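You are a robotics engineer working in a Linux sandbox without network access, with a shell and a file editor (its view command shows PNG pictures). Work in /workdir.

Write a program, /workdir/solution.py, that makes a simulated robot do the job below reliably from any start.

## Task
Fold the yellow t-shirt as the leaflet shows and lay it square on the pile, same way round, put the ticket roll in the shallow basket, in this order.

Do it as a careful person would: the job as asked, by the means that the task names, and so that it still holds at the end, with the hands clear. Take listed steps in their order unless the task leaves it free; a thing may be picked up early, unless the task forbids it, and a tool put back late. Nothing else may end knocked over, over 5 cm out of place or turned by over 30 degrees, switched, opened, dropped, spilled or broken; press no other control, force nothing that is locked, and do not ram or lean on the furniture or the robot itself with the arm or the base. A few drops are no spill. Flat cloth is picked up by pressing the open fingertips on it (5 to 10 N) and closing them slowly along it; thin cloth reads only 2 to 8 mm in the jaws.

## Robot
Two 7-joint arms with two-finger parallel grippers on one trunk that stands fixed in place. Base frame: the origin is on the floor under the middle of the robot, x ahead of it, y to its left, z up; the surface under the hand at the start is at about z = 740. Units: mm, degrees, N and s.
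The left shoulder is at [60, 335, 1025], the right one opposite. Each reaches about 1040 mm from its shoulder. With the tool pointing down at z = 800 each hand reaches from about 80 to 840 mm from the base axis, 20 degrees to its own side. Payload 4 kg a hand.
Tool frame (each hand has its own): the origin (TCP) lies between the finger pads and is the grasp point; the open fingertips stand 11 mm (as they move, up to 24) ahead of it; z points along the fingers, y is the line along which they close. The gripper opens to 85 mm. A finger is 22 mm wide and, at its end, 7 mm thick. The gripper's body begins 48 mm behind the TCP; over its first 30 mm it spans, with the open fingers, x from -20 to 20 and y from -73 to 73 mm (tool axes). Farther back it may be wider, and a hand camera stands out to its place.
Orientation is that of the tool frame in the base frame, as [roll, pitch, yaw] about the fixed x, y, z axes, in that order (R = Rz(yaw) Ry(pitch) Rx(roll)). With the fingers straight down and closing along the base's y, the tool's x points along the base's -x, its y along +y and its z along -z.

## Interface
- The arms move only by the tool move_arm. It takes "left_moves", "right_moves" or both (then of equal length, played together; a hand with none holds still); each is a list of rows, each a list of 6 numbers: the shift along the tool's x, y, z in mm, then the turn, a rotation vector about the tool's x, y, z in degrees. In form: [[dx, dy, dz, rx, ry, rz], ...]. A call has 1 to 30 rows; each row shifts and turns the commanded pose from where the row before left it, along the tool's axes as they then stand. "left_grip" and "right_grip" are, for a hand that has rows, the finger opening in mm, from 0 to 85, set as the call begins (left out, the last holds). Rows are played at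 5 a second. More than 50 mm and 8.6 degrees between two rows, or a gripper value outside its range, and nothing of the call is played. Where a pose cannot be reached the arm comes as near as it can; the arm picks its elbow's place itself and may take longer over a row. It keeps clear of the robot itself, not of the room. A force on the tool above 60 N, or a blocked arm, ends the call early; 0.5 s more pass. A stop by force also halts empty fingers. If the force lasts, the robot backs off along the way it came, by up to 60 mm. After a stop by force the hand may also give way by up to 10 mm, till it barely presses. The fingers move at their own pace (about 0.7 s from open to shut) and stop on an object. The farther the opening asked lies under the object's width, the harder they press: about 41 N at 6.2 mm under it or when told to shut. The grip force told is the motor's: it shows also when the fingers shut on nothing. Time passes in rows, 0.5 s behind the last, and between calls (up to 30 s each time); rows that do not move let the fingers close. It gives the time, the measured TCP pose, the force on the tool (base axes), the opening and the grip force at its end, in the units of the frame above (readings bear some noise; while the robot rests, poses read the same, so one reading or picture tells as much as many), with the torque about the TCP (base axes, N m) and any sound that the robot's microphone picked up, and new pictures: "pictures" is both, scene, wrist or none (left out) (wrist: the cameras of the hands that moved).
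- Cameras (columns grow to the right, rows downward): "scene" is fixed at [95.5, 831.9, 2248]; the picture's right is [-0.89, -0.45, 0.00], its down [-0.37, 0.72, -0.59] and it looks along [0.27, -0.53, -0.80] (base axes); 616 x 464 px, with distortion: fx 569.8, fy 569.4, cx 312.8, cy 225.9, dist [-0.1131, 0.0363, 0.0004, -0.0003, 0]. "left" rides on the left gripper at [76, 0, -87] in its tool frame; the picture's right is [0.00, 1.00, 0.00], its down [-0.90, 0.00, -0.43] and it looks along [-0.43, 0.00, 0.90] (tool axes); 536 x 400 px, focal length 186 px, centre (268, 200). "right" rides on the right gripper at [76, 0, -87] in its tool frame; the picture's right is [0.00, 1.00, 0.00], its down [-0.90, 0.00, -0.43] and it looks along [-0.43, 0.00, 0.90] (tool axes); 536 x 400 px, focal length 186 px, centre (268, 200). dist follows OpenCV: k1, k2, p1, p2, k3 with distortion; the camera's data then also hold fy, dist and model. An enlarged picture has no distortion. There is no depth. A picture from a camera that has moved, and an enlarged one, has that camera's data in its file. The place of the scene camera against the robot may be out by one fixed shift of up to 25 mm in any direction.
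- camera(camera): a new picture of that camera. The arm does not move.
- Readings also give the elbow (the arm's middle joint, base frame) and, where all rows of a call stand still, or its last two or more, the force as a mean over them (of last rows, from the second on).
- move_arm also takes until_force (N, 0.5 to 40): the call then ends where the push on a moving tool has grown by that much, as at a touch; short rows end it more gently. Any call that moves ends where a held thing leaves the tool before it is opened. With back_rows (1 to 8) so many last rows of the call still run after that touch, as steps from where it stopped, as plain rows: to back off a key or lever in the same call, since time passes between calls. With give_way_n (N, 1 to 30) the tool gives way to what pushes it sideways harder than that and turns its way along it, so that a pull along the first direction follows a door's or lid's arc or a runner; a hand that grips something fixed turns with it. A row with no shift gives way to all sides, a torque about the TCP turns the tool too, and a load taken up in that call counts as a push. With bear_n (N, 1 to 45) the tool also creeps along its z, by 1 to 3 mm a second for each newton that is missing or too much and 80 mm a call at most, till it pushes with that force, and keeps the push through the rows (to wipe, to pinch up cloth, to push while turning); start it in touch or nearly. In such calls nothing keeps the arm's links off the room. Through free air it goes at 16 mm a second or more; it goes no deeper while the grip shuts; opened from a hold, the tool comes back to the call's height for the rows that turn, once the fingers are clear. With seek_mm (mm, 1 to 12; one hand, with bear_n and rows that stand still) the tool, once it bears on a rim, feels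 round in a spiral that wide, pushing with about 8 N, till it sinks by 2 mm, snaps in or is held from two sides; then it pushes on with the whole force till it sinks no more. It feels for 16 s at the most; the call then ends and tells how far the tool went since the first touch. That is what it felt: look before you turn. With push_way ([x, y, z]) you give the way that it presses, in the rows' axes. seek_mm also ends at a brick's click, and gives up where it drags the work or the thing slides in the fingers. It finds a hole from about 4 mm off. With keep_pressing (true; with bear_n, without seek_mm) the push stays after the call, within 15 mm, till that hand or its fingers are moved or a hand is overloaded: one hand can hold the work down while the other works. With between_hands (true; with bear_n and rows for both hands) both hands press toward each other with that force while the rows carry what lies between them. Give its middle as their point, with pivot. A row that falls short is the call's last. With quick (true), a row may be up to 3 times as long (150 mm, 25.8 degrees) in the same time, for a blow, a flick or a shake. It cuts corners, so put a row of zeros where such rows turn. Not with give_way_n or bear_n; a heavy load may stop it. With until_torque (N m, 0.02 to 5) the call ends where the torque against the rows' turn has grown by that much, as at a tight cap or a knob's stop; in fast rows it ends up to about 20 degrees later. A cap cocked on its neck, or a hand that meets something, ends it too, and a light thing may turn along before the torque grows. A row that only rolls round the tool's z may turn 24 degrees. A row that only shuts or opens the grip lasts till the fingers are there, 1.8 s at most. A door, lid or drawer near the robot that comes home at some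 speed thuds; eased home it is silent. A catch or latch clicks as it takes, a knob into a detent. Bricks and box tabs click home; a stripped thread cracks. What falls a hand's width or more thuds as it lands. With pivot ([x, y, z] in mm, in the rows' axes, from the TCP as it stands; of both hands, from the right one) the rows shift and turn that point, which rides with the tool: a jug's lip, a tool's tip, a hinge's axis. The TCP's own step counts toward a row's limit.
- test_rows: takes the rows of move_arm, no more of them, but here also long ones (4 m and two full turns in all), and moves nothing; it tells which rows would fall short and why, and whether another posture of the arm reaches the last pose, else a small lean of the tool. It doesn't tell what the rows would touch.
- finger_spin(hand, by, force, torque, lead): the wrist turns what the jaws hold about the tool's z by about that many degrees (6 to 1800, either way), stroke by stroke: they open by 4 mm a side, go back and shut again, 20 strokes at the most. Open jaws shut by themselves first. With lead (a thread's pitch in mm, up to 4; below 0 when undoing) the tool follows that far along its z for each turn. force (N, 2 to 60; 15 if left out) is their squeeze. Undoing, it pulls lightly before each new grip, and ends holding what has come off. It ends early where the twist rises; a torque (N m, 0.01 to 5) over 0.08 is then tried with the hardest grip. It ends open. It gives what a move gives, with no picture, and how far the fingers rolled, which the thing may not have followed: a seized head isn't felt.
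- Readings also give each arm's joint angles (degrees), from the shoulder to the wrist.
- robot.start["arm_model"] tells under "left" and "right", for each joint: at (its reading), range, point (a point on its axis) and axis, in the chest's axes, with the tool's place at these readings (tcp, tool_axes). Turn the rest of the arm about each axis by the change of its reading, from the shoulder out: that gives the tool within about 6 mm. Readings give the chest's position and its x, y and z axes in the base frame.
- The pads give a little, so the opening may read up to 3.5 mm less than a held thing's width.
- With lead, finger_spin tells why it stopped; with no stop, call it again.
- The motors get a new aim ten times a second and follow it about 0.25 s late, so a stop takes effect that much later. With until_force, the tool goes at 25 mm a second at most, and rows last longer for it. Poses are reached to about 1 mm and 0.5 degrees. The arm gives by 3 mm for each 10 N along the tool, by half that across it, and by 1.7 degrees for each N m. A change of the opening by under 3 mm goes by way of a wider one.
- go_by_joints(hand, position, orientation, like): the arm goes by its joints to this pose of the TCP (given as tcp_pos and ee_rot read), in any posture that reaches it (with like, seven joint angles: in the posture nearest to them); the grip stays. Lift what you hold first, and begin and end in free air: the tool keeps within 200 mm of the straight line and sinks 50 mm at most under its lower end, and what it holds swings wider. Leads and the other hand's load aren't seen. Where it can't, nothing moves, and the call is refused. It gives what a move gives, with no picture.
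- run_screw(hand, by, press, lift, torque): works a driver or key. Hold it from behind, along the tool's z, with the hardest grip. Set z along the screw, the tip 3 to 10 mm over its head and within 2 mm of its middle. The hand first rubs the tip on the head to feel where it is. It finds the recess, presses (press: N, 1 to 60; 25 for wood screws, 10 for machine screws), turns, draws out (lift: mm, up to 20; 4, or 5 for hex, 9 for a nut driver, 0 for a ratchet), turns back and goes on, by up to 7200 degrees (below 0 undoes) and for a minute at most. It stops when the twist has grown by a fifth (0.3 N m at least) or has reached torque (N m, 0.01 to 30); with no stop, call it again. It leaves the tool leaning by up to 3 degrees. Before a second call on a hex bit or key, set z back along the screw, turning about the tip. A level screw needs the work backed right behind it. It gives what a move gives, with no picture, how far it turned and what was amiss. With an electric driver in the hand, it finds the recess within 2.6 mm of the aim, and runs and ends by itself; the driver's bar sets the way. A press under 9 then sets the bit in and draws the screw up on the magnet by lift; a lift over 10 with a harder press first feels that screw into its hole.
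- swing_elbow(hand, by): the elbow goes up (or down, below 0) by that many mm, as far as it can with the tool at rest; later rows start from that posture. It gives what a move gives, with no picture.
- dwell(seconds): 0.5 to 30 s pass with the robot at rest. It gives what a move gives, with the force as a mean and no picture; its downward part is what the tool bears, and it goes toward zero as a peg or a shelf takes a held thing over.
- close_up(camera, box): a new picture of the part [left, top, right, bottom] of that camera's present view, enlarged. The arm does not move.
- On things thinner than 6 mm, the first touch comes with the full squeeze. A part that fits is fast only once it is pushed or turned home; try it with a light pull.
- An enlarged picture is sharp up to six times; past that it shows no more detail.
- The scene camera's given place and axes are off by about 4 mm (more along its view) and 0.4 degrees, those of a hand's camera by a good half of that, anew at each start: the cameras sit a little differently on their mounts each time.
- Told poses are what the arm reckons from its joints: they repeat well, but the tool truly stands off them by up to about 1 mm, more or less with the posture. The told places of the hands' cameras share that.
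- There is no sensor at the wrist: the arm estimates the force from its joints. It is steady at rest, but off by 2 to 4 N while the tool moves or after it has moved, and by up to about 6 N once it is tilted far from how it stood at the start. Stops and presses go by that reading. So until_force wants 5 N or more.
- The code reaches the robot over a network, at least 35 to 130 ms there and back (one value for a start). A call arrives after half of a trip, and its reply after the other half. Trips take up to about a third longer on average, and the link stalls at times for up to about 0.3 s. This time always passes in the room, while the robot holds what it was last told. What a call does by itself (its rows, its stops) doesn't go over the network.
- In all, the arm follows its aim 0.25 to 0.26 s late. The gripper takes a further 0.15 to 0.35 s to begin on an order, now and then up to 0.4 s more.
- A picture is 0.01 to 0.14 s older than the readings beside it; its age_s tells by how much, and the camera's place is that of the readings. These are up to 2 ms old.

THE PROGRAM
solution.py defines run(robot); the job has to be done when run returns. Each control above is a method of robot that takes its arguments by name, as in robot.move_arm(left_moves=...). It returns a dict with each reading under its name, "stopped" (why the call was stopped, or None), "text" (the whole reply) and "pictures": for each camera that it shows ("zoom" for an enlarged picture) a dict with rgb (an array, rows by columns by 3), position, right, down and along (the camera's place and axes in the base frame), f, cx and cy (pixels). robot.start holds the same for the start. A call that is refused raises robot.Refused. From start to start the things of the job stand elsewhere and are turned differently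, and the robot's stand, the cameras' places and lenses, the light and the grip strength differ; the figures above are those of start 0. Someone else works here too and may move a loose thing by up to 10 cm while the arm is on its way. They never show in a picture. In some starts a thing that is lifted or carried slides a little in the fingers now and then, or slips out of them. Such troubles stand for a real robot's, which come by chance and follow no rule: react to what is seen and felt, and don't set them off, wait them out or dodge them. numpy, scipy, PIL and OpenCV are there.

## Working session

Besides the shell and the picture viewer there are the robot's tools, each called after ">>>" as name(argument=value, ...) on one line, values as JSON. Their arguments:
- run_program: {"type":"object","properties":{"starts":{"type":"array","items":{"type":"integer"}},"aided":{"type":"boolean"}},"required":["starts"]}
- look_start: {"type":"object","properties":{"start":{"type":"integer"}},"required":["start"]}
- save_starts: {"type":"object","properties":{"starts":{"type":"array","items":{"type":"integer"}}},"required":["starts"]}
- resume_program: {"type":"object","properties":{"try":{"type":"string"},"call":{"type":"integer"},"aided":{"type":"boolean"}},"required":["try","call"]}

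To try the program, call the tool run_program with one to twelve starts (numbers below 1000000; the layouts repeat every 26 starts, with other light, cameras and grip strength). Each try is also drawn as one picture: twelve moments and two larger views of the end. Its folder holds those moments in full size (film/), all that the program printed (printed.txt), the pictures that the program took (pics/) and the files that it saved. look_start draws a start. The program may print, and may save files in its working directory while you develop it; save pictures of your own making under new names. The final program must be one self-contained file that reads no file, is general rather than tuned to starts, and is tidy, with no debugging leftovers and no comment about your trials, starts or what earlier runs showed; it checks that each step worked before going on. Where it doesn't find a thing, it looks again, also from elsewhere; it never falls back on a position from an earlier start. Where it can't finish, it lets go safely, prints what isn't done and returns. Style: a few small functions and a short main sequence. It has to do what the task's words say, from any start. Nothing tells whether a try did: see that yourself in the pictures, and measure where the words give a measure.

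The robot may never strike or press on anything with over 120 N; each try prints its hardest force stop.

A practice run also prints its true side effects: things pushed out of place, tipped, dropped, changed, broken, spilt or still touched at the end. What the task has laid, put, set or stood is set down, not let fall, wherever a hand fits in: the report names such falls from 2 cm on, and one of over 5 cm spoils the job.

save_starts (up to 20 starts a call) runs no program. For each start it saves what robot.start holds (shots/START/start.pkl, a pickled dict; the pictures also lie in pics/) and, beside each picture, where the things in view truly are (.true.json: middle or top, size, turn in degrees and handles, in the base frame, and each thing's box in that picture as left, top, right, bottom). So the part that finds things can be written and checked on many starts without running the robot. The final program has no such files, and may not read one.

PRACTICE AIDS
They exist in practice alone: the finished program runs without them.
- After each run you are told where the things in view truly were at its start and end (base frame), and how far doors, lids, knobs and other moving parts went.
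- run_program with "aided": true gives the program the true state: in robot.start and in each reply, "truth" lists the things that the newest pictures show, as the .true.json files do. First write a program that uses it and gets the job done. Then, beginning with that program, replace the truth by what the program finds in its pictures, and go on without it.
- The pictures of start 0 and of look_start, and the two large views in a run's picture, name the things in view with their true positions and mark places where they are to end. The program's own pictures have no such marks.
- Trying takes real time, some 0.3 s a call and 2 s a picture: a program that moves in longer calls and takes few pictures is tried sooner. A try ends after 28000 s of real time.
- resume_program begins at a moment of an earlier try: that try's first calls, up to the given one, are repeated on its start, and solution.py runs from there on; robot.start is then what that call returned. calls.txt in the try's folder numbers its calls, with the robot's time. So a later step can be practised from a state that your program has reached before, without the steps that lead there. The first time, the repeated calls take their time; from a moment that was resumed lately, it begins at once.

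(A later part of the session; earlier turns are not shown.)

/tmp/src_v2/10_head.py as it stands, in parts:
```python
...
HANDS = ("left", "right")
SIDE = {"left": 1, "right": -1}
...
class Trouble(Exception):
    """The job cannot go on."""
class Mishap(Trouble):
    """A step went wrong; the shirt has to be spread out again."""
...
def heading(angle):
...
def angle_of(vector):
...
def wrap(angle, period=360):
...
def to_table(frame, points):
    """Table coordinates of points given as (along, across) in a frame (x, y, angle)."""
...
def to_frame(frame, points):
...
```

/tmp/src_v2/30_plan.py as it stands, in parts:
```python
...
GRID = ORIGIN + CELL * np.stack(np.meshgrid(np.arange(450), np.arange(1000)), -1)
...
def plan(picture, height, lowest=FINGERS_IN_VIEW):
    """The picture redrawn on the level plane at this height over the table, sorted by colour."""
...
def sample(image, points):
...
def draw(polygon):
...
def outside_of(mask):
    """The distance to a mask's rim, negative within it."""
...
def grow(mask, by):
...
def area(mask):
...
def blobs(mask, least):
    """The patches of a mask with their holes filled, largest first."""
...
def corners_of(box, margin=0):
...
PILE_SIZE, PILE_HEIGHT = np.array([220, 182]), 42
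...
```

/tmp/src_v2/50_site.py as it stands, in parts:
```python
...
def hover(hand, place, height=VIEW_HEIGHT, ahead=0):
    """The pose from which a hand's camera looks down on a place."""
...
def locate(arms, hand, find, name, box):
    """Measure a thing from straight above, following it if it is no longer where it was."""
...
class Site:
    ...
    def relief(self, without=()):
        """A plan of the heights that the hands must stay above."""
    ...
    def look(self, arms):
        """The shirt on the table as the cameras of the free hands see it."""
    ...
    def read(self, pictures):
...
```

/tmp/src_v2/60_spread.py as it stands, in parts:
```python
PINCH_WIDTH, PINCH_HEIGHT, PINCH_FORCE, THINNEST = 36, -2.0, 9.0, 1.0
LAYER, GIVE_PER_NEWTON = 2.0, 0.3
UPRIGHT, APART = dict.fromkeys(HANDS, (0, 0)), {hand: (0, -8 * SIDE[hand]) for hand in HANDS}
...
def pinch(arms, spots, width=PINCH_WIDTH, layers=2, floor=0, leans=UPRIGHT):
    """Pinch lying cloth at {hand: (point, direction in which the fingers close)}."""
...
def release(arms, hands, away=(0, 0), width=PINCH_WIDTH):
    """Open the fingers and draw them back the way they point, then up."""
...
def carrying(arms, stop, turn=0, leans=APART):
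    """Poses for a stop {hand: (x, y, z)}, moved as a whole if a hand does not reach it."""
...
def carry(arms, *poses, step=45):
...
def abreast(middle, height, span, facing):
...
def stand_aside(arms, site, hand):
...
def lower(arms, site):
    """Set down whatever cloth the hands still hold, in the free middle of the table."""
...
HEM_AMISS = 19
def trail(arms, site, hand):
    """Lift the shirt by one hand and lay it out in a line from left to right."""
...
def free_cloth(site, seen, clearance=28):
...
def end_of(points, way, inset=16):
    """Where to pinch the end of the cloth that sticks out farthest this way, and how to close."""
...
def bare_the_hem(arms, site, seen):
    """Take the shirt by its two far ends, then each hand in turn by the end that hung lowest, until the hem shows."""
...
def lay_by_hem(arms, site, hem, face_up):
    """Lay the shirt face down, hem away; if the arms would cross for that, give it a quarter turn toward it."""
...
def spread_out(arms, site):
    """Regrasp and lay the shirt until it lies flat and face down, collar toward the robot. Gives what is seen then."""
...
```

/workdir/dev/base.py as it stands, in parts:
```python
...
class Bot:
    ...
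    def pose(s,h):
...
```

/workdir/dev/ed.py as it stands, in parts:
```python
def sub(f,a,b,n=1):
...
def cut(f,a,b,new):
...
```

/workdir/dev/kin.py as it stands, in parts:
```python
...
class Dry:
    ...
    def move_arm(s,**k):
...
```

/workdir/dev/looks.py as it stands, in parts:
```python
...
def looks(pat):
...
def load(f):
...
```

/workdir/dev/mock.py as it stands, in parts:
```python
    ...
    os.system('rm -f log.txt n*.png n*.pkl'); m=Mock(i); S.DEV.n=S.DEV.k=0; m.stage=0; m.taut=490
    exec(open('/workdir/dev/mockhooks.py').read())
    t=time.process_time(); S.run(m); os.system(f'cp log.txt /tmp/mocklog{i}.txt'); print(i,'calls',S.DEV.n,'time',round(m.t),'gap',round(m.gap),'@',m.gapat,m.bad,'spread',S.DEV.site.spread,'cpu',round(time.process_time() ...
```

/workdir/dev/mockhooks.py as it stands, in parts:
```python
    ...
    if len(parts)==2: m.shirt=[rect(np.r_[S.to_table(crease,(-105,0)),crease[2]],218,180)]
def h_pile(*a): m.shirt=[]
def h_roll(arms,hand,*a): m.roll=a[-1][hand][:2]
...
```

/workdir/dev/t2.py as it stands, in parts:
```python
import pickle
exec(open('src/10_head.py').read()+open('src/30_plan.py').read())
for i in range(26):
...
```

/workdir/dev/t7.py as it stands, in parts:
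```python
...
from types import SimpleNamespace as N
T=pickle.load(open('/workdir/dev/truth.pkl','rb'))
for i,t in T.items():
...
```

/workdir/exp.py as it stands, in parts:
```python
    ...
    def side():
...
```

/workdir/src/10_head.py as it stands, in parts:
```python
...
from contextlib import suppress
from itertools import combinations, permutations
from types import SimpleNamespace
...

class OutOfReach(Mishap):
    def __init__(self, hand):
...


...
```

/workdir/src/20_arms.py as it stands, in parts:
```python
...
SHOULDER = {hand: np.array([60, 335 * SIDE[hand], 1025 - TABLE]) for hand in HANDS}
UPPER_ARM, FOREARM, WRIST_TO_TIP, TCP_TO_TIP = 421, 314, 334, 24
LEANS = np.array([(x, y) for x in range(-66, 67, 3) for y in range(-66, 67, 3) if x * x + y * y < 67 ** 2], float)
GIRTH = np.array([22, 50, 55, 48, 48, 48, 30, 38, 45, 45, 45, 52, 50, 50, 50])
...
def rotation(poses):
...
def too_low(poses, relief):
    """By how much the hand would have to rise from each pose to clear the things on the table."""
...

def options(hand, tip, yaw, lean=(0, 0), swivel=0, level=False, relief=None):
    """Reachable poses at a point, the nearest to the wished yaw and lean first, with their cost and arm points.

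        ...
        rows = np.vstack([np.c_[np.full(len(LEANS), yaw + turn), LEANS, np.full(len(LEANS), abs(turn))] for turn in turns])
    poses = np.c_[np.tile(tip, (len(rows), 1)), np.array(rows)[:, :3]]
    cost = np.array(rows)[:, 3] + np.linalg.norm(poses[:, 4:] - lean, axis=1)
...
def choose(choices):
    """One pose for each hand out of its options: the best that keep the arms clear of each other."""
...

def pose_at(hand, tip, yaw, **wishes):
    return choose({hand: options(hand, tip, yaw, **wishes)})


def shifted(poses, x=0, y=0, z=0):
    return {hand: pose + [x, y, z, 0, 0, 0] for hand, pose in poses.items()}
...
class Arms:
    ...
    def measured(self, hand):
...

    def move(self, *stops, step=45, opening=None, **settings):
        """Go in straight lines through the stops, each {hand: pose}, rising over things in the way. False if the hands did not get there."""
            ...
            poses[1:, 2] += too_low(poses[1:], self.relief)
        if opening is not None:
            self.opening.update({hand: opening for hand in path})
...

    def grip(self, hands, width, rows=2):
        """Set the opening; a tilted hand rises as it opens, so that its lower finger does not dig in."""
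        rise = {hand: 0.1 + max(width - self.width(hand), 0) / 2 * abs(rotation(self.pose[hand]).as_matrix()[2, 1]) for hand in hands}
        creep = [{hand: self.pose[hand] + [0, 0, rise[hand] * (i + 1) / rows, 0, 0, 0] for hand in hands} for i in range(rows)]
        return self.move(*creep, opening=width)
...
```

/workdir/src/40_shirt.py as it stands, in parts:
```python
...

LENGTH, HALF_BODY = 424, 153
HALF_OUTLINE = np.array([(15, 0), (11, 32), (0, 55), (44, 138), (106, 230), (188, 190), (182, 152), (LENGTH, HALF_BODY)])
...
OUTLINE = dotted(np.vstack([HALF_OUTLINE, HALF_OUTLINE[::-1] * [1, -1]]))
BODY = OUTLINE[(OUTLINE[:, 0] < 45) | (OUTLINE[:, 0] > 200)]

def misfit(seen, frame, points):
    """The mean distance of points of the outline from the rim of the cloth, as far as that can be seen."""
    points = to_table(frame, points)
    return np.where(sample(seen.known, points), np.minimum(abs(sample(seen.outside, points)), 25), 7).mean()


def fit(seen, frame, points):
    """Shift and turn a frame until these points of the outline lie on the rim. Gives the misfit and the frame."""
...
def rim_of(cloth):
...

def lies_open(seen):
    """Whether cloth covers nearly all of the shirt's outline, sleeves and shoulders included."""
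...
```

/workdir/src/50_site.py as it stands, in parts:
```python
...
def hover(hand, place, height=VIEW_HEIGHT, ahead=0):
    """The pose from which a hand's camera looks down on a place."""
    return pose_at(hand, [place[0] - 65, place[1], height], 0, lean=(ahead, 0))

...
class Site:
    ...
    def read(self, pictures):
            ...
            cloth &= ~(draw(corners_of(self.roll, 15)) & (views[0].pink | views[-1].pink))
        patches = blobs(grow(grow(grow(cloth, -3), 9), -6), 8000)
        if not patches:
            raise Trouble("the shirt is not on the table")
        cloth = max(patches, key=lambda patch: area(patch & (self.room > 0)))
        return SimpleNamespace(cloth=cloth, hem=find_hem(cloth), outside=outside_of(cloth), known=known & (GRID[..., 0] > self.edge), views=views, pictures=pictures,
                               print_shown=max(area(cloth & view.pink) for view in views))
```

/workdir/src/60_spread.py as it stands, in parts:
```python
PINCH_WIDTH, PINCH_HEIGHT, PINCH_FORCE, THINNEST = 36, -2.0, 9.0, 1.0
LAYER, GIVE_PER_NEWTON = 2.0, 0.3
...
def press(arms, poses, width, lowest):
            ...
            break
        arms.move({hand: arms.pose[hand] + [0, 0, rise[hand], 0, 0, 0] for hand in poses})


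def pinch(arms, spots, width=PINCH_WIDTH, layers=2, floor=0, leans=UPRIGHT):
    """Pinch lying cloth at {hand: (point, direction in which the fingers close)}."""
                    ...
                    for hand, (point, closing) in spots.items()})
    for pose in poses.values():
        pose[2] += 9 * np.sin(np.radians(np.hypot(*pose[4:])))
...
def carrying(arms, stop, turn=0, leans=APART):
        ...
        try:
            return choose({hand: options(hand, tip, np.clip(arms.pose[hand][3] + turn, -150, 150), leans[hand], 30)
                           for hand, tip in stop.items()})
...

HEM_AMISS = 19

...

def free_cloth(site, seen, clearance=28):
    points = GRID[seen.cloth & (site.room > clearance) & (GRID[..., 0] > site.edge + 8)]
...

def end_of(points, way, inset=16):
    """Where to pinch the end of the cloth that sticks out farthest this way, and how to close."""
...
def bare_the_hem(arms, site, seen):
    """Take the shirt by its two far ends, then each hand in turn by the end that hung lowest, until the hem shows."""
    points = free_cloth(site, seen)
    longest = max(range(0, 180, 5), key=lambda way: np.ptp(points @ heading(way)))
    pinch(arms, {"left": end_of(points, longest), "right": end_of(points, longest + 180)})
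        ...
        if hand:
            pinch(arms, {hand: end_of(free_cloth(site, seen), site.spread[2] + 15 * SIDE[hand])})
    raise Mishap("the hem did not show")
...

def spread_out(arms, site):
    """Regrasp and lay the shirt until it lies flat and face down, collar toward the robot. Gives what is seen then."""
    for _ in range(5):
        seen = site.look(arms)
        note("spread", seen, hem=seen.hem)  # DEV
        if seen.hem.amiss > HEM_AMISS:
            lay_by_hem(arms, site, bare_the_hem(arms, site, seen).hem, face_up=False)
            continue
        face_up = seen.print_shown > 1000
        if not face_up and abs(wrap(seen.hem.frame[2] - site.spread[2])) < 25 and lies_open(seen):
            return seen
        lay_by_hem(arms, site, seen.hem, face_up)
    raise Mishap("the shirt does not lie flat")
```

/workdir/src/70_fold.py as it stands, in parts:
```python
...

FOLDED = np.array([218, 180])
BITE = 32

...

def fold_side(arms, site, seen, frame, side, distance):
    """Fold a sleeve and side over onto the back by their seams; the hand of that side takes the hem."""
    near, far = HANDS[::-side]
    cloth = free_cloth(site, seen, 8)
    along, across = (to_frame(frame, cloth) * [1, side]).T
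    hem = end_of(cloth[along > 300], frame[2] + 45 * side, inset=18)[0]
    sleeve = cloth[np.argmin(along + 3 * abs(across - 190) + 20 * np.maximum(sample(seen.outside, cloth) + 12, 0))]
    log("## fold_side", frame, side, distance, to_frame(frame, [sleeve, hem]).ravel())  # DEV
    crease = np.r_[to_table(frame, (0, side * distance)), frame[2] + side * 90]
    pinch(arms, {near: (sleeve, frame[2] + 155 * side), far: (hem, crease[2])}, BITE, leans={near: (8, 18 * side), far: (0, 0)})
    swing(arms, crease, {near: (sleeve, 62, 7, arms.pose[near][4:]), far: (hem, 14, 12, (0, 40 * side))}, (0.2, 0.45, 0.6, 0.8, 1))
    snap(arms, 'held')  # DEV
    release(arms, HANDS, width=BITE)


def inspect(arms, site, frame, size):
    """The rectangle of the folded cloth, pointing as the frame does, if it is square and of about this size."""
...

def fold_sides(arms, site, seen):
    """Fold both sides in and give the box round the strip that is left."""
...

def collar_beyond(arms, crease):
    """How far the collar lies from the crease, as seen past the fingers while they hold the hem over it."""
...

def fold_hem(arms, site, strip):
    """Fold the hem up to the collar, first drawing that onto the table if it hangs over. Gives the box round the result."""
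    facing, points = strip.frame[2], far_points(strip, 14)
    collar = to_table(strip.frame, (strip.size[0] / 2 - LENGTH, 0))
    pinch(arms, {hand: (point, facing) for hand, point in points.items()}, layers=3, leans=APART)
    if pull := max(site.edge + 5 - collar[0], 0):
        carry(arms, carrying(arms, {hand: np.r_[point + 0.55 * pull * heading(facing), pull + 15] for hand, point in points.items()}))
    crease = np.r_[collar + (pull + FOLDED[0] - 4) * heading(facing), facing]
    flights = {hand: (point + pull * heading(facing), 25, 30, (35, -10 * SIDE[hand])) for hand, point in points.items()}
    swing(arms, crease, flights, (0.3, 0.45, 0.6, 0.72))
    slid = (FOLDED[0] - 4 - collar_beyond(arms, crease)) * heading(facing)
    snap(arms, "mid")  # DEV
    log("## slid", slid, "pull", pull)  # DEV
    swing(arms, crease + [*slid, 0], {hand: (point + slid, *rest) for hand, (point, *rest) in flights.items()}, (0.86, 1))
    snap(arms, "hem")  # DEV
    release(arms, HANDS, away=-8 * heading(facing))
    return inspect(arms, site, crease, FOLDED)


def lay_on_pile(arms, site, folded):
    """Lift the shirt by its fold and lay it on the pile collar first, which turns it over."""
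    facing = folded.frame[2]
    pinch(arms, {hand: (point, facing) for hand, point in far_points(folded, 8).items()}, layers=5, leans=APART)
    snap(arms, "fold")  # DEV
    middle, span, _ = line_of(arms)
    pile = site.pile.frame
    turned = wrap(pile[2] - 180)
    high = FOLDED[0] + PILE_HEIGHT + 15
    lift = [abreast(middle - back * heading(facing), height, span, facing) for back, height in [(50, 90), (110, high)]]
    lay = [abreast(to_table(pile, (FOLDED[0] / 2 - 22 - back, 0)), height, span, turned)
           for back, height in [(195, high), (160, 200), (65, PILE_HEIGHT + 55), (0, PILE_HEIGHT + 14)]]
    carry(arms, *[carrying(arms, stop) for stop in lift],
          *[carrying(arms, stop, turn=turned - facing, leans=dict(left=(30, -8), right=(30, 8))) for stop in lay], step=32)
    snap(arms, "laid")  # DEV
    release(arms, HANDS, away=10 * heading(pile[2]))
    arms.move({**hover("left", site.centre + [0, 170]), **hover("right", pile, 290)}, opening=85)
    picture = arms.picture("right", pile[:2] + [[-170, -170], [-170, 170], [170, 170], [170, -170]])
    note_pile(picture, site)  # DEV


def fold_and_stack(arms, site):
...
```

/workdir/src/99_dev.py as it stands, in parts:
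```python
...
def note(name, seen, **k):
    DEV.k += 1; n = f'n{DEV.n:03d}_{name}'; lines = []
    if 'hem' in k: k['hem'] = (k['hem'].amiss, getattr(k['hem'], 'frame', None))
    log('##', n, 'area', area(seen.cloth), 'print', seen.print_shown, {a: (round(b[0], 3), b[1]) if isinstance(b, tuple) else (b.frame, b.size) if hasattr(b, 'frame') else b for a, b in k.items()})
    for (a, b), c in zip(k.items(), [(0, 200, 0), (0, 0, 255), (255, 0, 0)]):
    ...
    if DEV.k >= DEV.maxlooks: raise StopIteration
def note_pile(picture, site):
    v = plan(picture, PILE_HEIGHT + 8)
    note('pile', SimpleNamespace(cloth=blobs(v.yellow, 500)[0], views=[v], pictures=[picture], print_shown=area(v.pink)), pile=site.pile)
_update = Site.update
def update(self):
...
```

```bash
cd /workdir && cat dev/mm.py | head -20; python3 dev/mm.py 011 9 170
```

```text
"""mm.py run_number [cols] [w] [glob]: montage of note pictures of all starts of a run"""
import sys,glob,cv2,numpy as np,os
cols=int(sys.argv[2]) if len(sys.argv)>2 else 6; w=int(sys.argv[3]) if len(sys.argv)>3 else 300; h=w*52//66; pat=sys.argv[4] if len(sys.argv)>4 else 'n*.png'
ims=[]
for d in sorted(glob.glob(f'/workdir/runs/{sys.argv[1]}*')):
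    for f in sorted(glob.glob(d+'/'+pat)):
        a=cv2.imread(f); k=min(w/a.shape[1],h/a.shape[0]); a=cv2.resize(a,None,fx=k,fy=k,interpolation=cv2.INTER_AREA)[:h,:w]
        b=np.zeros((h,w,3),'u1'); b[:a.shape[0],:a.shape[1]]=a; b[:,-2:]=0; b[-2:]=0
        cv2.putText(b,d.split('start')[-1]+':'+os.path.basename(f)[1:-4],(3,14),0,.5,(0,0,255),1); ims.append(b)
while len(ims)%cols: ims.append(ims[0]*0)
cv2.imwrite('/workdir/pics/m.png',np.vstack([np.hstack(ims[i:i+cols]) for i in range(0,len(ims),cols)])); print(len(ims))
63
```

View /workdir/pics/m.png

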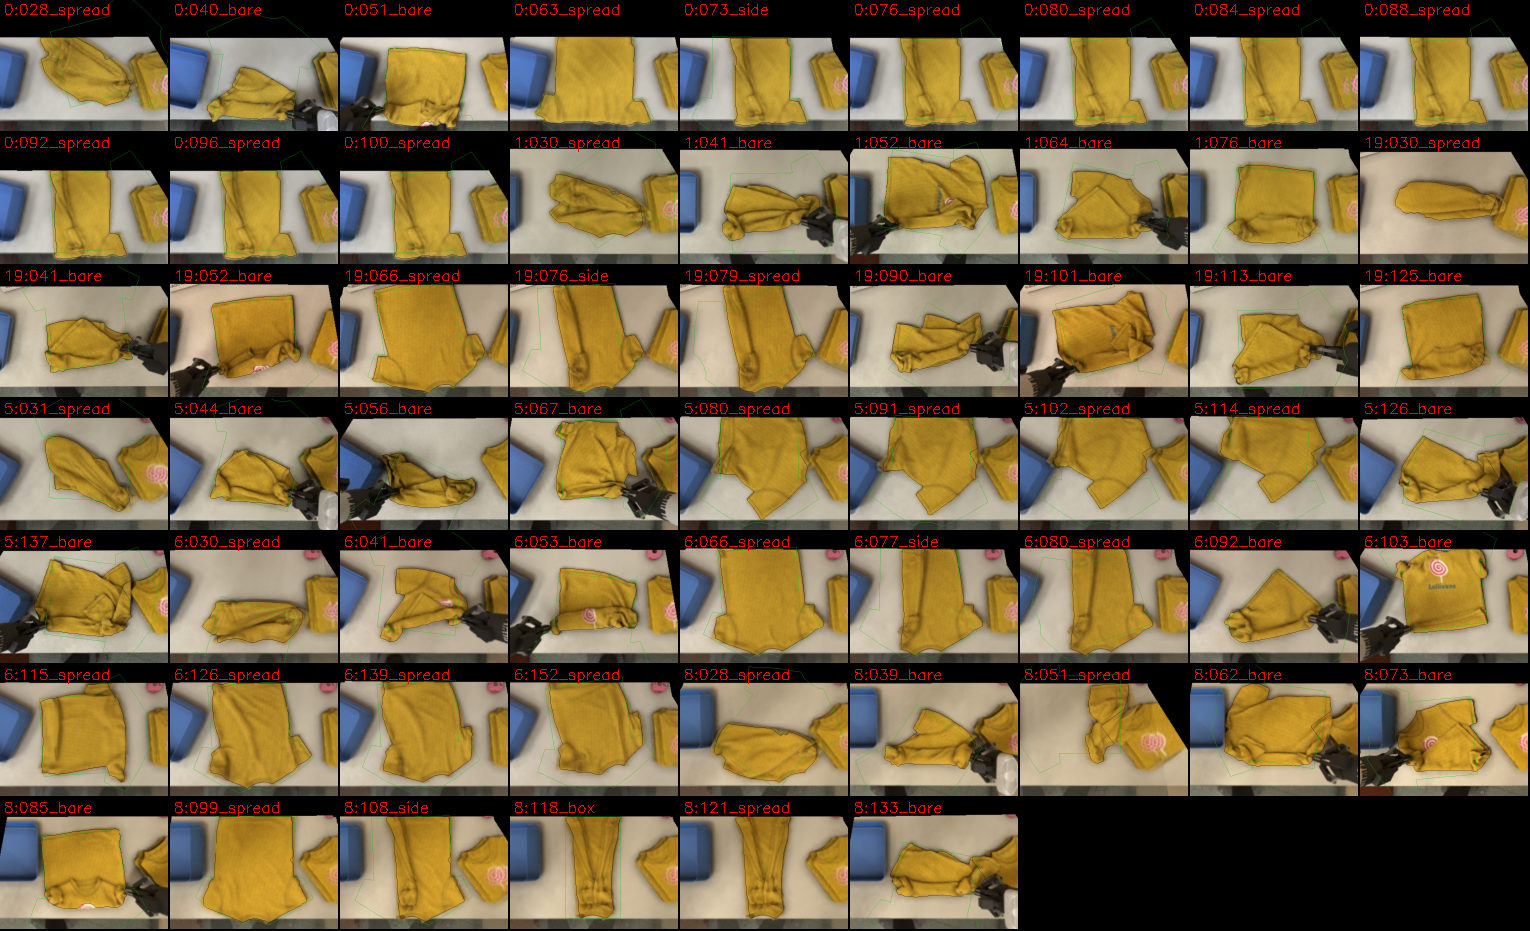

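```bash
cd /workdir && cat > dev/hems.py <<'E'
import sys; sys.path.insert(0,'/workdir/dev')
from looks import *
T,F=[],[]
for pat in sys.argv[1:]:
  for f,tr in looks(pat):
    if tr is None or not('spread' in f or 'bare' in f): continue
    try: site,seen=load(f)
    except Exception as e: continue
    h=seen.hem
    if h.amiss>32: continue
    c=np.array([h.corners[1],h.corners[-1]]); e=min(np.linalg.norm(c-tr[0][:2,:2],axis=1).max(),np.linalg.norm(c[::-1]-tr[0][:2,:2],axis=1).max())
    (T if e<55 else F).append((round(h.amiss,1),f.split('start')[1][:-4].replace('/n',':').replace('_spread','s').replace('_bare','b'),int(np.linalg.norm(c[0]-c[1])),int(e)))
for n,L in('true',T),('false',F): print(n,*[f'{a}/{b}/w{c}/e{d}' for a,b,c,d in sorted(L)])
E
cd /tmp; python3 /workdir/dev/hems.py 011
```

```text
true 6.4/6:066s/w310/e40 7.1/8:099s/w280/e12 7.3/0:051b/w296/e7 7.4/19:125b/w294/e7 7.6/8:085b/w296/e14 7.9/0:063s/w283/e24 8.0/19:052b/w311/e14 11.2/1:076b/w290/e13 12.1/19:066s/w308/e52 12.9/6:115s/w273/e6 18.6/6:053b/w300/e13 22.3/6:152s/w264/e52 23.9/1:052b/w240/e35 26.1/19:101b/w262/e32 26.6/5:137b/w275/e44 31.8/8:062b/w268/e25
false 6.5/6:103b/w299/e68 9.8/5:080s/w298/e303 14.0/0:096s/w331/e340 14.4/0:092s/w332/e339 14.7/0:084s/w335/e341 14.7/0:088s/w335/e341 14.9/0:076s/w332/e339 14.9/0:080s/w333/e340 15.2/0:100s/w336/e344 15.4/5:102s/w296/e302 15.5/6:126s/w264/e57 15.6/5:091s/w296/e281 17.9/5:067b/w302/e303 19.0/6:139s/w256/e70 19.2/6:092b/w290/e292 22.0/5:044b/w304/e282 27.1/8:073b/w282/e120 27.2/6:080s/w316/e351 27.7/19:113b/w261/e83 28.4/5:114s/w338/e318 29.1/19:041b/w321/e256
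```

```bash
cd /workdir && python3 - <<'E'
import sys; sys.path.insert(0,'dev')
from ed import *
# --- arms
cut('20_arms.py','def options(','    poses = np.c_[np.tile','''def options(hand, tip, yaws, lean=(0, 0), swivel=0, level=False, relief=None):
    """Reachable poses at a point, the nearest to one of the yaws and to the lean first, with their cost and arm points.

    Level poses keep both fingertips at one height, as a pinch needs.
    """
    rows = []
    for yaw, turn in product(yaws, range(-swivel, swivel + 1, 15)):
        leans = np.outer(range(-54, 55, 3), heading(yaw + turn)) if level else LEANS
        rows += [(yaw + turn, *each, 0.8 * abs(turn) + 0.05 * abs(yaw)) for each in leans.tolist()]
''')
sub('20_arms.py','options(hand, tip, yaw, **wishes)})','options(hand, tip, [yaw], **wishes)})')
sub('10_head.py','combinations, permutations','combinations, permutations, product')
cut('20_arms.py','    def move(self','        if opening is not None','''    def path(self, stops, step):
        """Poses in straight lines through the stops, rising over things in the way."""
        path = {hand: [self.pose[hand]] for hand in stops[0]}
        for stop in stops:
            count = max(int(max(np.linalg.norm((stop[hand] - poses[-1])[:3]) / step, np.linalg.norm((stop[hand] - poses[-1])[3:]) / 7.4))
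                        for hand, poses in path.items())
            for hand, poses in path.items():
                poses += list(np.linspace(poses[-1], stop[hand], count + 2)[1:])
        path = {hand: np.array(poses[1:]) for hand, poses in path.items()}
        for poses in path.values():
            DEV.lifted = max(DEV.lifted, too_low(poses, self.relief).max())  # DEV
            poses[:, 2] += too_low(poses, self.relief)
        return [dict(zip(path, poses)) for poses in zip(*path.values())]

''')
E
sed -n '/    def path/,/    def grip/p' src/20_arms.py | head -5 >/dev/null
python3 - <<'E'
import sys; sys.path.insert(0,'/workdir/dev')
from ed import *
cut('20_arms.py','    def path(self','    def grip(','''    def steps(self, stops, length):
        """Short steps in straight lines from where the hands are through the stops."""
        steps = [{hand: self.pose[hand] for hand in stops[0]}]
        for stop in stops:
            changes = np.array([stop[hand] - steps[-1][hand] for hand in stop]).reshape(-1, 2, 3)
            count = int(np.max(np.linalg.norm(changes, axis=2) / [length, 7.4])) + 1
            lines = [np.linspace(steps[-1][hand], stop[hand], count + 1)[1:] for hand in stop]
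            steps += [dict(zip(stop, poses)) for poses in zip(*lines)]
        return steps[1:]

    def rows(self, hand, steps):
        poses = np.array([self.pose[hand]] + [step[hand] for step in steps])
        turns = rotation(poses)
        shifts = np.diff(poses[:, :3] - turns.apply([0, 0, TCP_TO_TIP]), axis=0)
        return np.c_[turns[:-1].inv().apply(shifts), (turns[:-1].inv() * turns[1:]).as_rotvec(degrees=True)].tolist()

    def move(self, *stops, step=45, opening=None, **settings):
        """Go through the stops, each {hand: pose}, rising over things in the way. False if the hands did not get there."""
        hands = list(stops[0])
        DEV.lifted = max(too_low(pose[None], self.relief)[0] for each in self.steps(stops, step) for pose in each.values())  # DEV
        steps = self.steps([{hand: pose + UP * too_low(pose[None], self.relief) for hand, pose in each.items()}
                            for each in self.steps(stops, step)], 46)
        if opening is not None:
            self.opening.update(dict.fromkeys(hands, opening))
            settings.update({hand + "_grip": float(opening) for hand in hands})
        now, later = steps[:30], steps[30:]
        self.reply = self.robot.move_arm(**{hand + "_moves": self.rows(hand, now) for hand in hands}, **settings)
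        reached = {hand: self.measured(hand) for hand in hands}
        short = max(abs(reached[hand] - now[-1][hand]).max() for hand in hands)
        self.pose.update(reached if self.reply["stopped"] or short > 12 or "out of reach" in self.reply["text"] else now[-1])
        return not self.reply["stopped"] and short < 20 and (not later or self.move(*later, **settings))

''')
sub('20_arms.py','LEANS = np','UP = np.array([0, 0, 1, 0, 0, 0])\nLEANS = np')
sub('20_arms.py','self.pose[hand] + [0, 0, rise[hand] * (i + 1) / rows, 0, 0, 0]','self.pose[hand] + UP * rise[hand] * (i + 1) / rows')
sub('60_spread.py','arms.pose[hand] + [0, 0, rise[hand], 0, 0, 0]','arms.pose[hand] + UP * rise[hand]')
cut('20_arms.py','def pose_at','def shifted','')
sub('50_site.py','return pose_at(hand, [place[0] - 65, place[1], height], 0, lean=(ahead, 0))','return choose({hand: options(hand, [place[0] - 65, place[1], height], [0], (ahead, 0))})')
# --- shirt
cut('40_shirt.py','LENGTH, HALF_BODY','MIDDLE','''LENGTH, HALF_BODY = 430, 156
HALF_OUTLINE = np.array([(18, 0), (14, 32), (0, 55), (39, 135), (96, 230), (184, 192), (178, 157), (LENGTH, HALF_BODY)])
''')
cut('40_shirt.py','def misfit','def fit','''def misfit(seen, frame, points):
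    """How far points of the outline lie from the rim of the cloth, as far as that can be seen."""
    points = to_table(frame, points)
    return np.sqrt(np.where(sample(seen.known, points), np.minimum(sample(seen.outside, points) ** 2, 400), 50).mean())


''')
cut('40_shirt.py','def lies_open',None,'''def lies_open(seen, frame):
    """Whether the cloth fills the shirt's outline in this frame, with something of each sleeve out at the side."""
    outline = draw(to_table(frame, OUTLINE))
    bare, spare = outline & seen.known & (seen.outside > 8), seen.cloth & seen.known & ~grow(outline, 10)
    sleeves = to_table(frame, [(120, 178), (120, -178)])
    log("## open", area(bare), area(spare), sample(seen.outside, sleeves))  # DEV
    return area(bare) < 7000 and area(spare) < 4000 and not sample(bare, sleeves).any()

''')
# --- site
cut('50_site.py','        patches = blobs(grow(grow(grow','PINCH_WIDTH, PINCH','''        patches = blobs(grow(grow(grow(cloth, -3), 9), -6), 8000)
        free = (self.room > 28) & (GRID[..., 0] > self.edge + 8)
        cloth = max(patches, key=lambda patch: area(patch & free), default=~free)
        if area(cloth & free) < 3000:
            raise NotOnTable("the shirt does not lie free on the table")
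        DEV.seen = dict(views=views, pictures=pictures)  # DEV
        return SimpleNamespace(cloth=cloth, free=GRID[cloth & free], hem=find_hem(cloth), outside=outside_of(cloth),
                               known=known & (GRID[..., 0] > self.edge), face_up=max(area(cloth & view.pink) for view in views) > 1000)


# ---------------------------------------------------------------- handling cloth

''') if 'PINCH_WIDTH, PINCH' in open('/workdir/src/50_site.py').read() else cut('50_site.py','        patches = blobs(grow(grow(grow',None,'''        patches = blobs(grow(grow(grow(cloth, -3), 9), -6), 8000)
        free = (self.room > 28) & (GRID[..., 0] > self.edge + 8)
        cloth = max(patches, key=lambda patch: area(patch & free), default=~free)
        if area(cloth & free) < 3000:
            raise NotOnTable("the shirt does not lie free on the table")
        DEV.seen = dict(views=views, pictures=pictures)  # DEV
        return SimpleNamespace(cloth=cloth, free=GRID[cloth & free], hem=find_hem(cloth), outside=outside_of(cloth),
                               known=known & (GRID[..., 0] > self.edge), face_up=max(area(cloth & view.pink) for view in views) > 1000)


# ---------------------------------------------------------------- handling cloth

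''')
sub('10_head.py','class OutOfReach','''class NotOnTable(Mishap):
    """The shirt is not to be seen where it is spread out."""


class OutOfReach''')
# --- spread
cut('60_spread.py','def pinch(','    for pose in poses.values','''def pinch(arms, spots, width=PINCH_WIDTH, layers=2, floor=0, leans=UPRIGHT, either_way=True):
    """Pinch lying cloth at {hand: (point, direction in which the fingers close)}; the camera faces to the right of that."""
    height = floor + PINCH_HEIGHT + LAYER * (layers - 2)
    halves = np.arange(-3, 4) if either_way else np.zeros(1)
    poses = choose({hand: options(hand, [*point, height], closing - 90 + 180 * halves, leans[hand], 30, level=True, relief=arms.relief)
                    for hand, (point, closing) in spots.items()})
''')
sub('60_spread.py','np.clip(arms.pose[hand][3] + turn, -150, 150)','np.clip([arms.pose[hand][3] + turn], -150, 150)')
sub('60_spread.py','HEM_AMISS = 19','HEM_AMISS = 15')
cut('60_spread.py','def free_cloth','def end_of','''def take_off_pile(arms, site):
    """Bring the shirt back to the middle of the table from the top of the pile."""
    stand_aside(arms, site, "left")
    arms.relief = site.relief(without=[site.pile])
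    try:
        pinch(arms, {"right": (to_table(site.pile.frame, (40, 0)), site.pile.frame[2])}, width=60, layers=4, floor=PILE_HEIGHT)
        arms.move(shifted({"right": arms.pose["right"]}, z=120))
    finally:
        arms.relief = site.relief()
    trail(arms, site, "right")


''')
sub('60_spread.py','''    points = free_cloth(site, seen)
''','''    points = seen.free
''')
sub('60_spread.py','end_of(free_cloth(site, seen),','end_of(seen.free,')
cut('60_spread.py','def spread_out',None,'''def spread_out(arms, site):
    """Regrasp and lay the shirt until it lies flat and face down, collar toward the robot. Gives what is seen and its frame."""
    seen = site.look(arms)
    note("spread", seen, hem=seen.hem)  # DEV
    hem, face_up = bare_the_hem(arms, site, seen).hem, False
    for _ in range(4):
        lay_by_hem(arms, site, hem, face_up)
        seen = site.look(arms)
        hem, face_up = seen.hem, seen.face_up
        if hem.amiss > HEM_AMISS + 5:
            note("spread", seen, hem=seen.hem)  # DEV
            break
        amiss, frame = min((fit(seen, hem.frame + [0, -5 * turn, turn], BODY) for turn in (0, -6, 6)), key=lambda found: found[0])
        note("spread", seen, hem=seen.hem, fit=(amiss, frame))  # DEV
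        if not face_up and abs(wrap(frame[2] - site.spread[2])) < 25:
            if lies_open(seen, frame):
                return seen, frame
            if amiss > 12:
                break
    raise Mishap("the shirt does not lie flat")

''')
# --- fold
cut('70_fold.py','def fold_side(','def inspect','''def fold_side(arms, site, seen, frame, side, distance):
    """Fold a side over onto the back by its seams, with the sleeve folded back on it; the hand of that side takes the hem."""
    near, far = HANDS[::-side]
    cloth = GRID[seen.cloth & seen.known & (site.room > 8) & (GRID[..., 0] > site.edge + 8)]
    along, across = (to_frame(frame, cloth) * [1, side]).T
    hem = end_of(cloth[along > 300], frame[2] + 45 * side, inset=18)[0]
    best = np.argmin(along + 3 * abs(across - 195) + 20 * np.maximum(sample(seen.outside, cloth) + 12, 0))
    log("## fold_side", frame, side, distance, to_frame(frame, [cloth[best], hem]).ravel())  # DEV
    crease = np.r_[to_table(frame, (0, side * distance)), frame[2] + side * 90]
    pinch(arms, {near: (cloth[best], frame[2] + 155 * side), far: (hem, crease[2])}, BITE, leans={near: (8, 18 * side), far: (0, 0)})
    flights = {near: (cloth[best], across[best] - distance - 48, 16, arms.pose[near][4:]), far: (hem, 14, 12, (0, 40 * side))}
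    swing(arms, crease, flights, (0.2, 0.45, 0.6, 0.8, 1))
    release(arms, HANDS, width=BITE)


''')
cut('70_fold.py','def fold_sides','def collar_beyond','''def fold_sides(arms, site, seen, frame):
    """Fold both sides in, the second parallel to the first, and give the rectangle of the strip that is left."""
    half = FOLDED[1] / 2
    fold_side(arms, site, seen, frame, 1, half)
    seen = site.look(arms)
    rim = to_frame(frame, rim_of(seen.cloth))
    crease, seam = (rim[(abs(rim[:, 0] - 300) < 90) & (rim[:, 1] * side > 0)] for side in (1, -1))
    slope, offset = np.polyfit(*crease.T, 1)
    surplus = np.median(crease[:, 1]) - np.median(seam[:, 1]) - HALF_BODY - half
    frame = np.r_[to_table(frame, (0, offset - half - surplus)), frame[2] + angle_of((1, slope))]
    note("side", seen, fit=(surplus, frame))  # DEV
    if abs(surplus) > 28 or abs(slope) > 0.2:
        raise Mishap("the first side did not fold over")
    fold_side(arms, site, seen, frame, -1, half - surplus / 2)
    return inspect(arms, site, frame, [LENGTH, FOLDED[1]])


def far_points(box, inset, hands=HANDS):
    """Where the hands take the far edge of folded cloth, this far in from it: near its corners, or one hand in the middle."""
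    along, across = to_frame(box.frame, GRID[box.cloth]).T
    end = across[along > box.size[0] / 2 - 35]
    aside = [end.max() - 22, end.min() + 22] if len(hands) == 2 else [0]
    return {hand: to_table(box.frame, (along[abs(across - y) < 4].max() - inset, y)) for hand, y in zip(hands, aside)}


''')
cut('70_fold.py','def fold_hem',None,'''def fold_hem(arms, site, strip):
    """Fold the hem up to the collar, first drawing that onto the table if it hangs over. Gives the rectangle of the result."""
    facing, points = strip.frame[2], far_points(strip, 14)
    collar = to_table(strip.frame, (strip.size[0] / 2 - LENGTH, 0))
    pinch(arms, {hand: (point, facing) for hand, point in points.items()}, layers=3, leans=APART)
    if pull := max(site.edge + 20 - collar[0], 0):
        carry(arms, carrying(arms, {hand: np.r_[point + 0.55 * pull * heading(facing), pull + 15] for hand, point in points.items()}))
    crease = np.r_[collar + (pull + FOLDED[0]) * heading(facing), facing]
    flights = {hand: (point + pull * heading(facing), 25, 28, (30, -10 * SIDE[hand])) for hand, point in points.items()}
    swing(arms, crease, flights, (0.3, 0.45, 0.6, 0.72))
    slid = (FOLDED[0] - collar_beyond(arms, crease)) * heading(facing)
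    log("## slid", slid, "pull", pull)  # DEV
    swing(arms, crease + [*slid, 0], {hand: (point + slid, *rest) for hand, (point, *rest) in flights.items()}, (0.86, 1))
    release(arms, HANDS, away=-8 * heading(facing))
    return inspect(arms, site, crease, FOLDED)


def way_onto(pile, span):
    """Stops for the hands that lower a hanging shirt onto the pile, from the collar's end to the fold's."""
    return [abreast(to_table(pile, (FOLDED[0] / 2 - back, 0)), PILE_HEIGHT + height, span, pile[2] - 180)
            for back, height in [(205, 235), (178, 158), (87, 55), (22, 14)]]


def lay_on_pile(arms, site, folded):
    """Lift the shirt by its fold and lay it on the pile collar first, which turns it over."""
    site.pile = locate(arms, "right", find_pile, "pile", site.pile)
    arms.relief = site.relief()
    facing, turn = folded.frame[2], wrap(site.pile.frame[2] - 180 - folded.frame[2])
    hands, leans = HANDS, {"left": (0, -27), "right": (0, 0)}
    if np.linalg.norm(way_onto(site.pile.frame, FOLDED[1] - 44)[0]["left"] - SHOULDER["left"]) > FARTHEST:
        hands = ["right"]
        stand_aside(arms, site, "left")
    points = far_points(folded, 8, hands)
    pinch(arms, {hand: (point, facing) for hand, point in points.items()}, layers=2 * len(hands) + 1, leans=leans, either_way=False)
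    middle, span = np.mean(list(points.values()), 0), np.linalg.norm(points[hands[0]] - points["right"])
    lift = [abreast(middle - back * heading(facing), height, span, facing) for back, height in [(50, 90), (110, 275)]]
    carry(arms, *[carrying(arms, {hand: stop[hand] for hand in hands}, leans=leans) for stop in lift],
          *[carrying(arms, {hand: stop[hand] for hand in hands}, turn, {hand: np.add(leans[hand], (15, 0)) for hand in hands})
            for stop in way_onto(site.pile.frame, span)], step=32)
    release(arms, hands, away=10 * heading(site.pile.frame[2]))


def lies_on_pile(arms, site):
    """Whether the shirt lies on the pile with its print up in the middle and nothing standing out."""
    pile = site.pile
    arms.move({**hover("left", site.centre + [0, 170]), **hover("right", pile.frame, 290)}, opening=85)
    picture = arms.picture("right", corners_of(pile, 55))
    view = plan(picture, PILE_HEIGHT + 20)
    cloth = max(blobs(view.yellow, 500), key=lambda patch: area(patch & draw(corners_of(pile))))
    overhang = (abs(to_frame(pile.frame, GRID[cloth])) - PILE_SIZE / 2).max()
    printed = to_frame(pile.frame, GRID[cloth & view.pink])
    DEV.seen = dict(views=[view], pictures=[picture])  # DEV
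    note("pile", SimpleNamespace(cloth=cloth), pile=pile, overhang=round(overhang), printed=(len(printed) * 4, None), at=printed.mean(0), ext=np.percentile(to_frame(pile.frame, GRID[cloth]), [0, 5, 95, 100], axis=0).T.ravel())  # DEV
    return overhang < 24 and area(cloth & view.pink) > 1200 and abs(printed.mean(0)).max() < 24


def fold_and_stack(arms, site):
    """Spread, fold and stack the shirt, beginning again whenever a step has not worked."""
    on_pile = False
    for _ in range(8):
        try:
            if on_pile:
                take_off_pile(arms, site)
            folded = fold_hem(arms, site, fold_sides(arms, site, *spread_out(arms, site)))
            lay_on_pile(arms, site, folded)
            if lies_on_pile(arms, site):
                return
            on_pile = True
        except Mishap as mishap:
            log("!! MISHAP", mishap)  # DEV
            on_pile = isinstance(mishap, NotOnTable)
            lower(arms, site)
    raise Trouble("the shirt did not come out neatly folded")

''')
sub('70_fold.py','FOLDED = np.array([218, 180])\nBITE = 32','FOLDED = np.array([218, 180])\nBITE, FARTHEST = 32, 1000')
# --- dev
cut('99_dev.py','def note_pile','_update =','')
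sub('99_dev.py',"    DEV.k += 1; n =","    seen.__dict__.update(DEV.seen); DEV.k += 1; n =")
sub('99_dev.py',"'print', seen.print_shown","'up' * bool(getattr(seen, 'face_up', 0))")
sub('/workdir/dev/mockhooks.py','def h_pile(*a): m.shirt=[]','def h_pile(*a): m.shirt=[]; m.extra=[(np.r_[S.to_table(np.array(m.L[1],float),(-18,0)),m.L[1][2]],62)]')
E
./build.sh && ./mockall.sh
```

```text
0 calls 125 time 198 gap 9 @ 73 [] spread [ 208.  -144.9   -4. ] cpu 16
1 calls 122 time 191 gap 22 @ 62 [] spread [292.    4.8   4. ] cpu 16
5 calls 123 time 192 gap -5 @ 68 [] spread [ 338.  -243.1    0. ] cpu 16
6 calls 123 time 194 gap 26 @ 73 [] spread [388. -15.   8.] cpu 17
8 calls 133 time 210 gap 28 @ 84 [] spread [280.  -87.7   4. ] cpu 17
9 calls 124 time 198 gap -3 @ 69 [] spread [ 280.  -191.8  -12. ] cpu 15
12 calls 123 time 196 gap 5 @ 70 [] spread [ 394. -190.    0.] cpu 17
15 calls 113 time 176 gap -23 @ 57 ['left out of reach row 0 63 12 [175 -50 107  51  47  81 -54]@111', 'left out of reach row 0 12 2 [175 -65  91  62  75  78 -51]@113'] spread [188.  229.7  -4. ] cpu 17
17 calls 125 time 195 gap 21 @ 73 [] spread [268. -85.   0.] cpu 18
18 calls 123 time 196 gap -7 @ 68 [] spread [ 274.  -190.2    0. ] cpu 17
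19 calls 123 time 192 gap 32 @ 73 [] spread [286.  18.  16.] cpu 17
21 calls 120 time 188 gap 25 @ 60 [] spread [232.   24.8   0. ] cpu 17
```

```bash
cd /workdir && ./lg /tmp/mocklog15.txt 54 58 150; ./lg /tmp/mocklog15.txt 103 113 150;  ./lg /tmp/mocklog18.txt 67 68 150; for i in 5 9 12 18; do grep 'lay_on_pile>carry' /tmp/mocklog$i.txt | cut -c1-150; done; sed -n 1,60p dev/kin.py
```

```text
54 [36|88.8] spread_out>look l[329 385 1114][0 9 0]  w85.0 r[329 45 1114][0 9 0]  w85.0 
## n056_spread area 130408.0 {'hem': ((2.671),([182.5,232. ,-2.9])),'fit': ((4.304),([182.5,233.2,-3.2]))}
## open 0.0 0.0 [-39.5 -39.5]
## fold_side [182.5 233.2 -3.2] 1 90.0 [88.8 196. 417.5 143.3]
57 [37|92.3] pinch>press l[607 353 784][-3 0 0]  w32.0 r[276 413 785][62 16 29]  w32.0 
58 [37|93.4] pinch>press l[607 353 762][-3 0 0]  w32.0 r[276 413 763][62 16 29]  w32.0 
103 [42|159] lay_on_pile>carry l[290 -36 821][-82 15 -21]  w4 r[315 -181 820][-82 0 3]  w4 
104 [42|160.1] release>grip l[290 -36 824][-82 15 -21]  w36.0 r[315 -181 820][-82 0 3]  w36.0 
105 [42|161.4] lay_on_pile>release l[259 -27 921][-82 15 -21]  w36.0 r[291 -184 920][-82 0 3]  w36.0 
106 [42|164.5] fold_and_stack>lies_on_pile l[332 385 1114][0 0 0]  w85.0 r[327 -100 1054][0 0 0]  w85.0 
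## n107_pile area 41112.0 {'pile': (([391.7,-100.2,188. ]),([220.2,182.6])),'overhang': 18,'printed': (2752,None),'at': ([-0.2,-0.1]),'ext': ([-127.8,
108 [42|167.6] put_roll_away r[335 -620 1113][0 0 0]  w85.0 
109 [43|169.9] put_roll_away>locate l[334 735 1054][0 0 0]  w85.0 
111 [43|174.2] put_roll_away>locate l[671 44 1078][10 14 -15]  w85.0 !! left out of reach row 0 63 12 [175 -50 107 51 47 81 -54]
## roll [718.6 -45.8 63.4] [52. 52.]
113 [43|175.5] g>move_roll l[689 11 982][-8 18 -14]  w80.0 !! left out of reach row 0 12 2 [175 -65 91 62 75 78 -51]
68 [82|107] pinch>press l[356 -373 786][-64 11 -22]  w32.0 r[687 -323 784][1 0 0]  w32.0 
103 [57|156.2] g>lay_on_pile>carry l[ 461 -502  840][-60  23 -40] F[0 0 0] w4 r[ 531 -633  846][-60  15   0] F[0 0 0] w4  GUARD 3
104 [57|157.3] lay_on_pile>carry l[ 424 -523  816][-60  21 -42] F[0 0 0] w4 r[ 493 -655  820][-60  15   0] F[0 0 0] w4  
104 [128|160.5] g>lay_on_pile>carry l[ 445 -420  858][-102   15  -27] F[0 0 0] w4 r[ 416 -564  860][-102   15    0] F[0 0 0] w4  GUARD 7
105 [128|161.8] lay_on_pile>carry l[ 381 -406  823][-102   15  -27] F[0 0 0] w4 r[ 353 -551  820][-102   15    0] F[0 0 0] w4  
103 [19|159.3] g>lay_on_pile>carry r[ 632 -668  963][-80  15   0] F[0 0 0] w4  GUARD 1
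104 [19|161.6] lay_on_pile>carry r[ 478 -695  820][-80  15   0] F[0 0 0] w4  
103 [87|158.4] g>lay_on_pile>carry l[ 437 -506  895][-86  20 -41] F[0 0 0] w4 r[ 448 -657  901][-86  15   0] F[0 0 0] w4  GUARD 8
104 [87|160.1] lay_on_pile>carry l[ 335 -515  822][-86  21 -33] F[0 0 0] w4 r[ 347 -664  820][-86  15   0] F[0 0 0] w4  
import numpy as np,pickle,cv2
from scipy.spatial.transform import Rotation as Rot
def rv(v): return cv2.Rodrigues(np.asarray(v,float))[0]
class Arm:
    def __init__(s,start,h):
        m=start['arm_model'][h]; s.at=np.radians(m['at']); s.q=s.at.copy(); s.lim=np.radians(m['range'])
        c=np.array(start['chest position']); s.P=np.array(m['point'])+c; s.A=np.array(m['axis']); s.A/=np.linalg.norm(s.A,axis=1)[:,None]
        s.tcp=np.array(m['tcp'])+c; s.R=Rot.from_matrix(np.array(m['tool_axes']).T).as_matrix()
    def fk(s,q):
        R=np.eye(3);t=np.zeros(3);P=np.zeros((7,3));A=P.copy()
        for i in range(7):
            P[i]=R@s.P[i]+t;A[i]=R@s.A[i]; R=R@rv(s.A[i]*(q[i]-s.at[i])); t=P[i]-R@s.P[i]
        return R@s.tcp+t,R@s.R,P,A
    def ik(s,p,R,q,it=25,null=.5):
        q=q.copy()
        for k in range(it):
            p0,R0,P,A=s.fk(q); e=np.r_[(p-p0)/300,cv2.Rodrigues(R@R0.T)[0].ravel()]
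            if k>4 and np.abs(e).max()<3e-4: break
            J=np.vstack([np.cross(A,p0-P).T/300,A.T]); w=np.ones(7)
            m=np.radians(25); g=np.clip(s.lim[:,0]+m-q,0,None)-np.clip(q-s.lim[:,1]+m,0,None)
            g[2]-=.3*q[2]
            for _ in range(2):
                Jw=J*w; Ji=Jw.T@np.linalg.inv(Jw@Jw.T+1e-4*np.eye(6)); dq=Ji@e
                if k<3: dq+=w*(np.eye(7)-Ji@Jw)@g*null*.3
                bad=((q+dq<s.lim[:,0])|(q+dq>s.lim[:,1]))&((q-s.lim[:,0]<1e-3)|(s.lim[:,1]-q<1e-3))
                if not bad.any(): break
                w[bad]=0
            dq*=min(1,.3/max(np.abs(dq).max(),1e-9)); q=np.clip(q+dq,*s.lim.T)
        p0,R0,P,A=s.fk(q)
        return q,np.linalg.norm(p-p0),np.degrees(np.linalg.norm(cv2.Rodrigues(R@R0.T)[0]))
class Refused(Exception): pass
class Dry:
    Refused=Refused
    def __init__(s,i,q=None):
        st=pickle.load(open(f'/workdir/shots/{i%26}/start.pkl','rb')); s.arm={h:Arm(st,h) for h in('left','right')}; s.t=0; s.w=dict(left=85,right=85)
        if q:
            for h in q: s.arm[h].q=np.radians(q[h])
        s.start=st; s.start={**st,**s.read()}
    def read(s,text=''):
        d=dict(clock=round(s.t,1),stopped=None,text=text,pictures={**s.start['pictures'],'zoom':s.start['pictures']['left']})
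        for h,a in s.arm.items():
            p,R,P,_=a.fk(a.q); d[h+'_tcp_pos']=list(p); d[h+'_ee_rot']=list(Rot.from_matrix(R).as_euler('xyz',degrees=True)); d[h+'_ft_force']=np.degrees(a.q).round().astype(int).tolist(); d[h+'_grip_width']=s.w[h]; d[h+'_joint angles']=list(np.degrees(a.q))
        return d
    def move_arm(s,**k):
        hs=[h for h in s.arm if h+'_moves' in k]; cur={h:s.arm[h].fk(s.arm[h].q)[:2] for h in hs}; text=''
        for h in hs: s.w[h]=max(4,k.get(h+'_grip',s.w[h])); s.w[h]=50 if s.w[h]==44 else s.w[h]
        for i in range(len(k[hs[0]+'_moves'])):
            s.t+=.2
            for h in hs:
                r=np.array(k[h+'_moves'][i],float);p,R=cur[h];cur[h]=p,R=p+R@r[:3],R@rv(np.radians(r[3:])); a=s.arm[h]
                a.q,e,er=a.ik(p,R,a.q)
                if e>3 or er>2: text+=f'{h} out of reach row {i} {e:.0f} {er:.0f} {np.degrees(a.q).astype(int)}\n'
            if text: break
        s.t+=.7
        return s.read(text)
    def go_by_joints(s,hand,position,orientation,like=None):
        a=s.arm[hand]; a.q,e,er=a.ik(np.array(position),Rot.from_euler('xyz',orientation,degrees=True).as_matrix(),a.q if like is None else np.radians(like),100); s.t+=3
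        return s.read(f'{hand} out of reach joints' if e>3 or er>2 else '')
    def camera(s,**k): return s.read()
    close_up=dwell=camera
```

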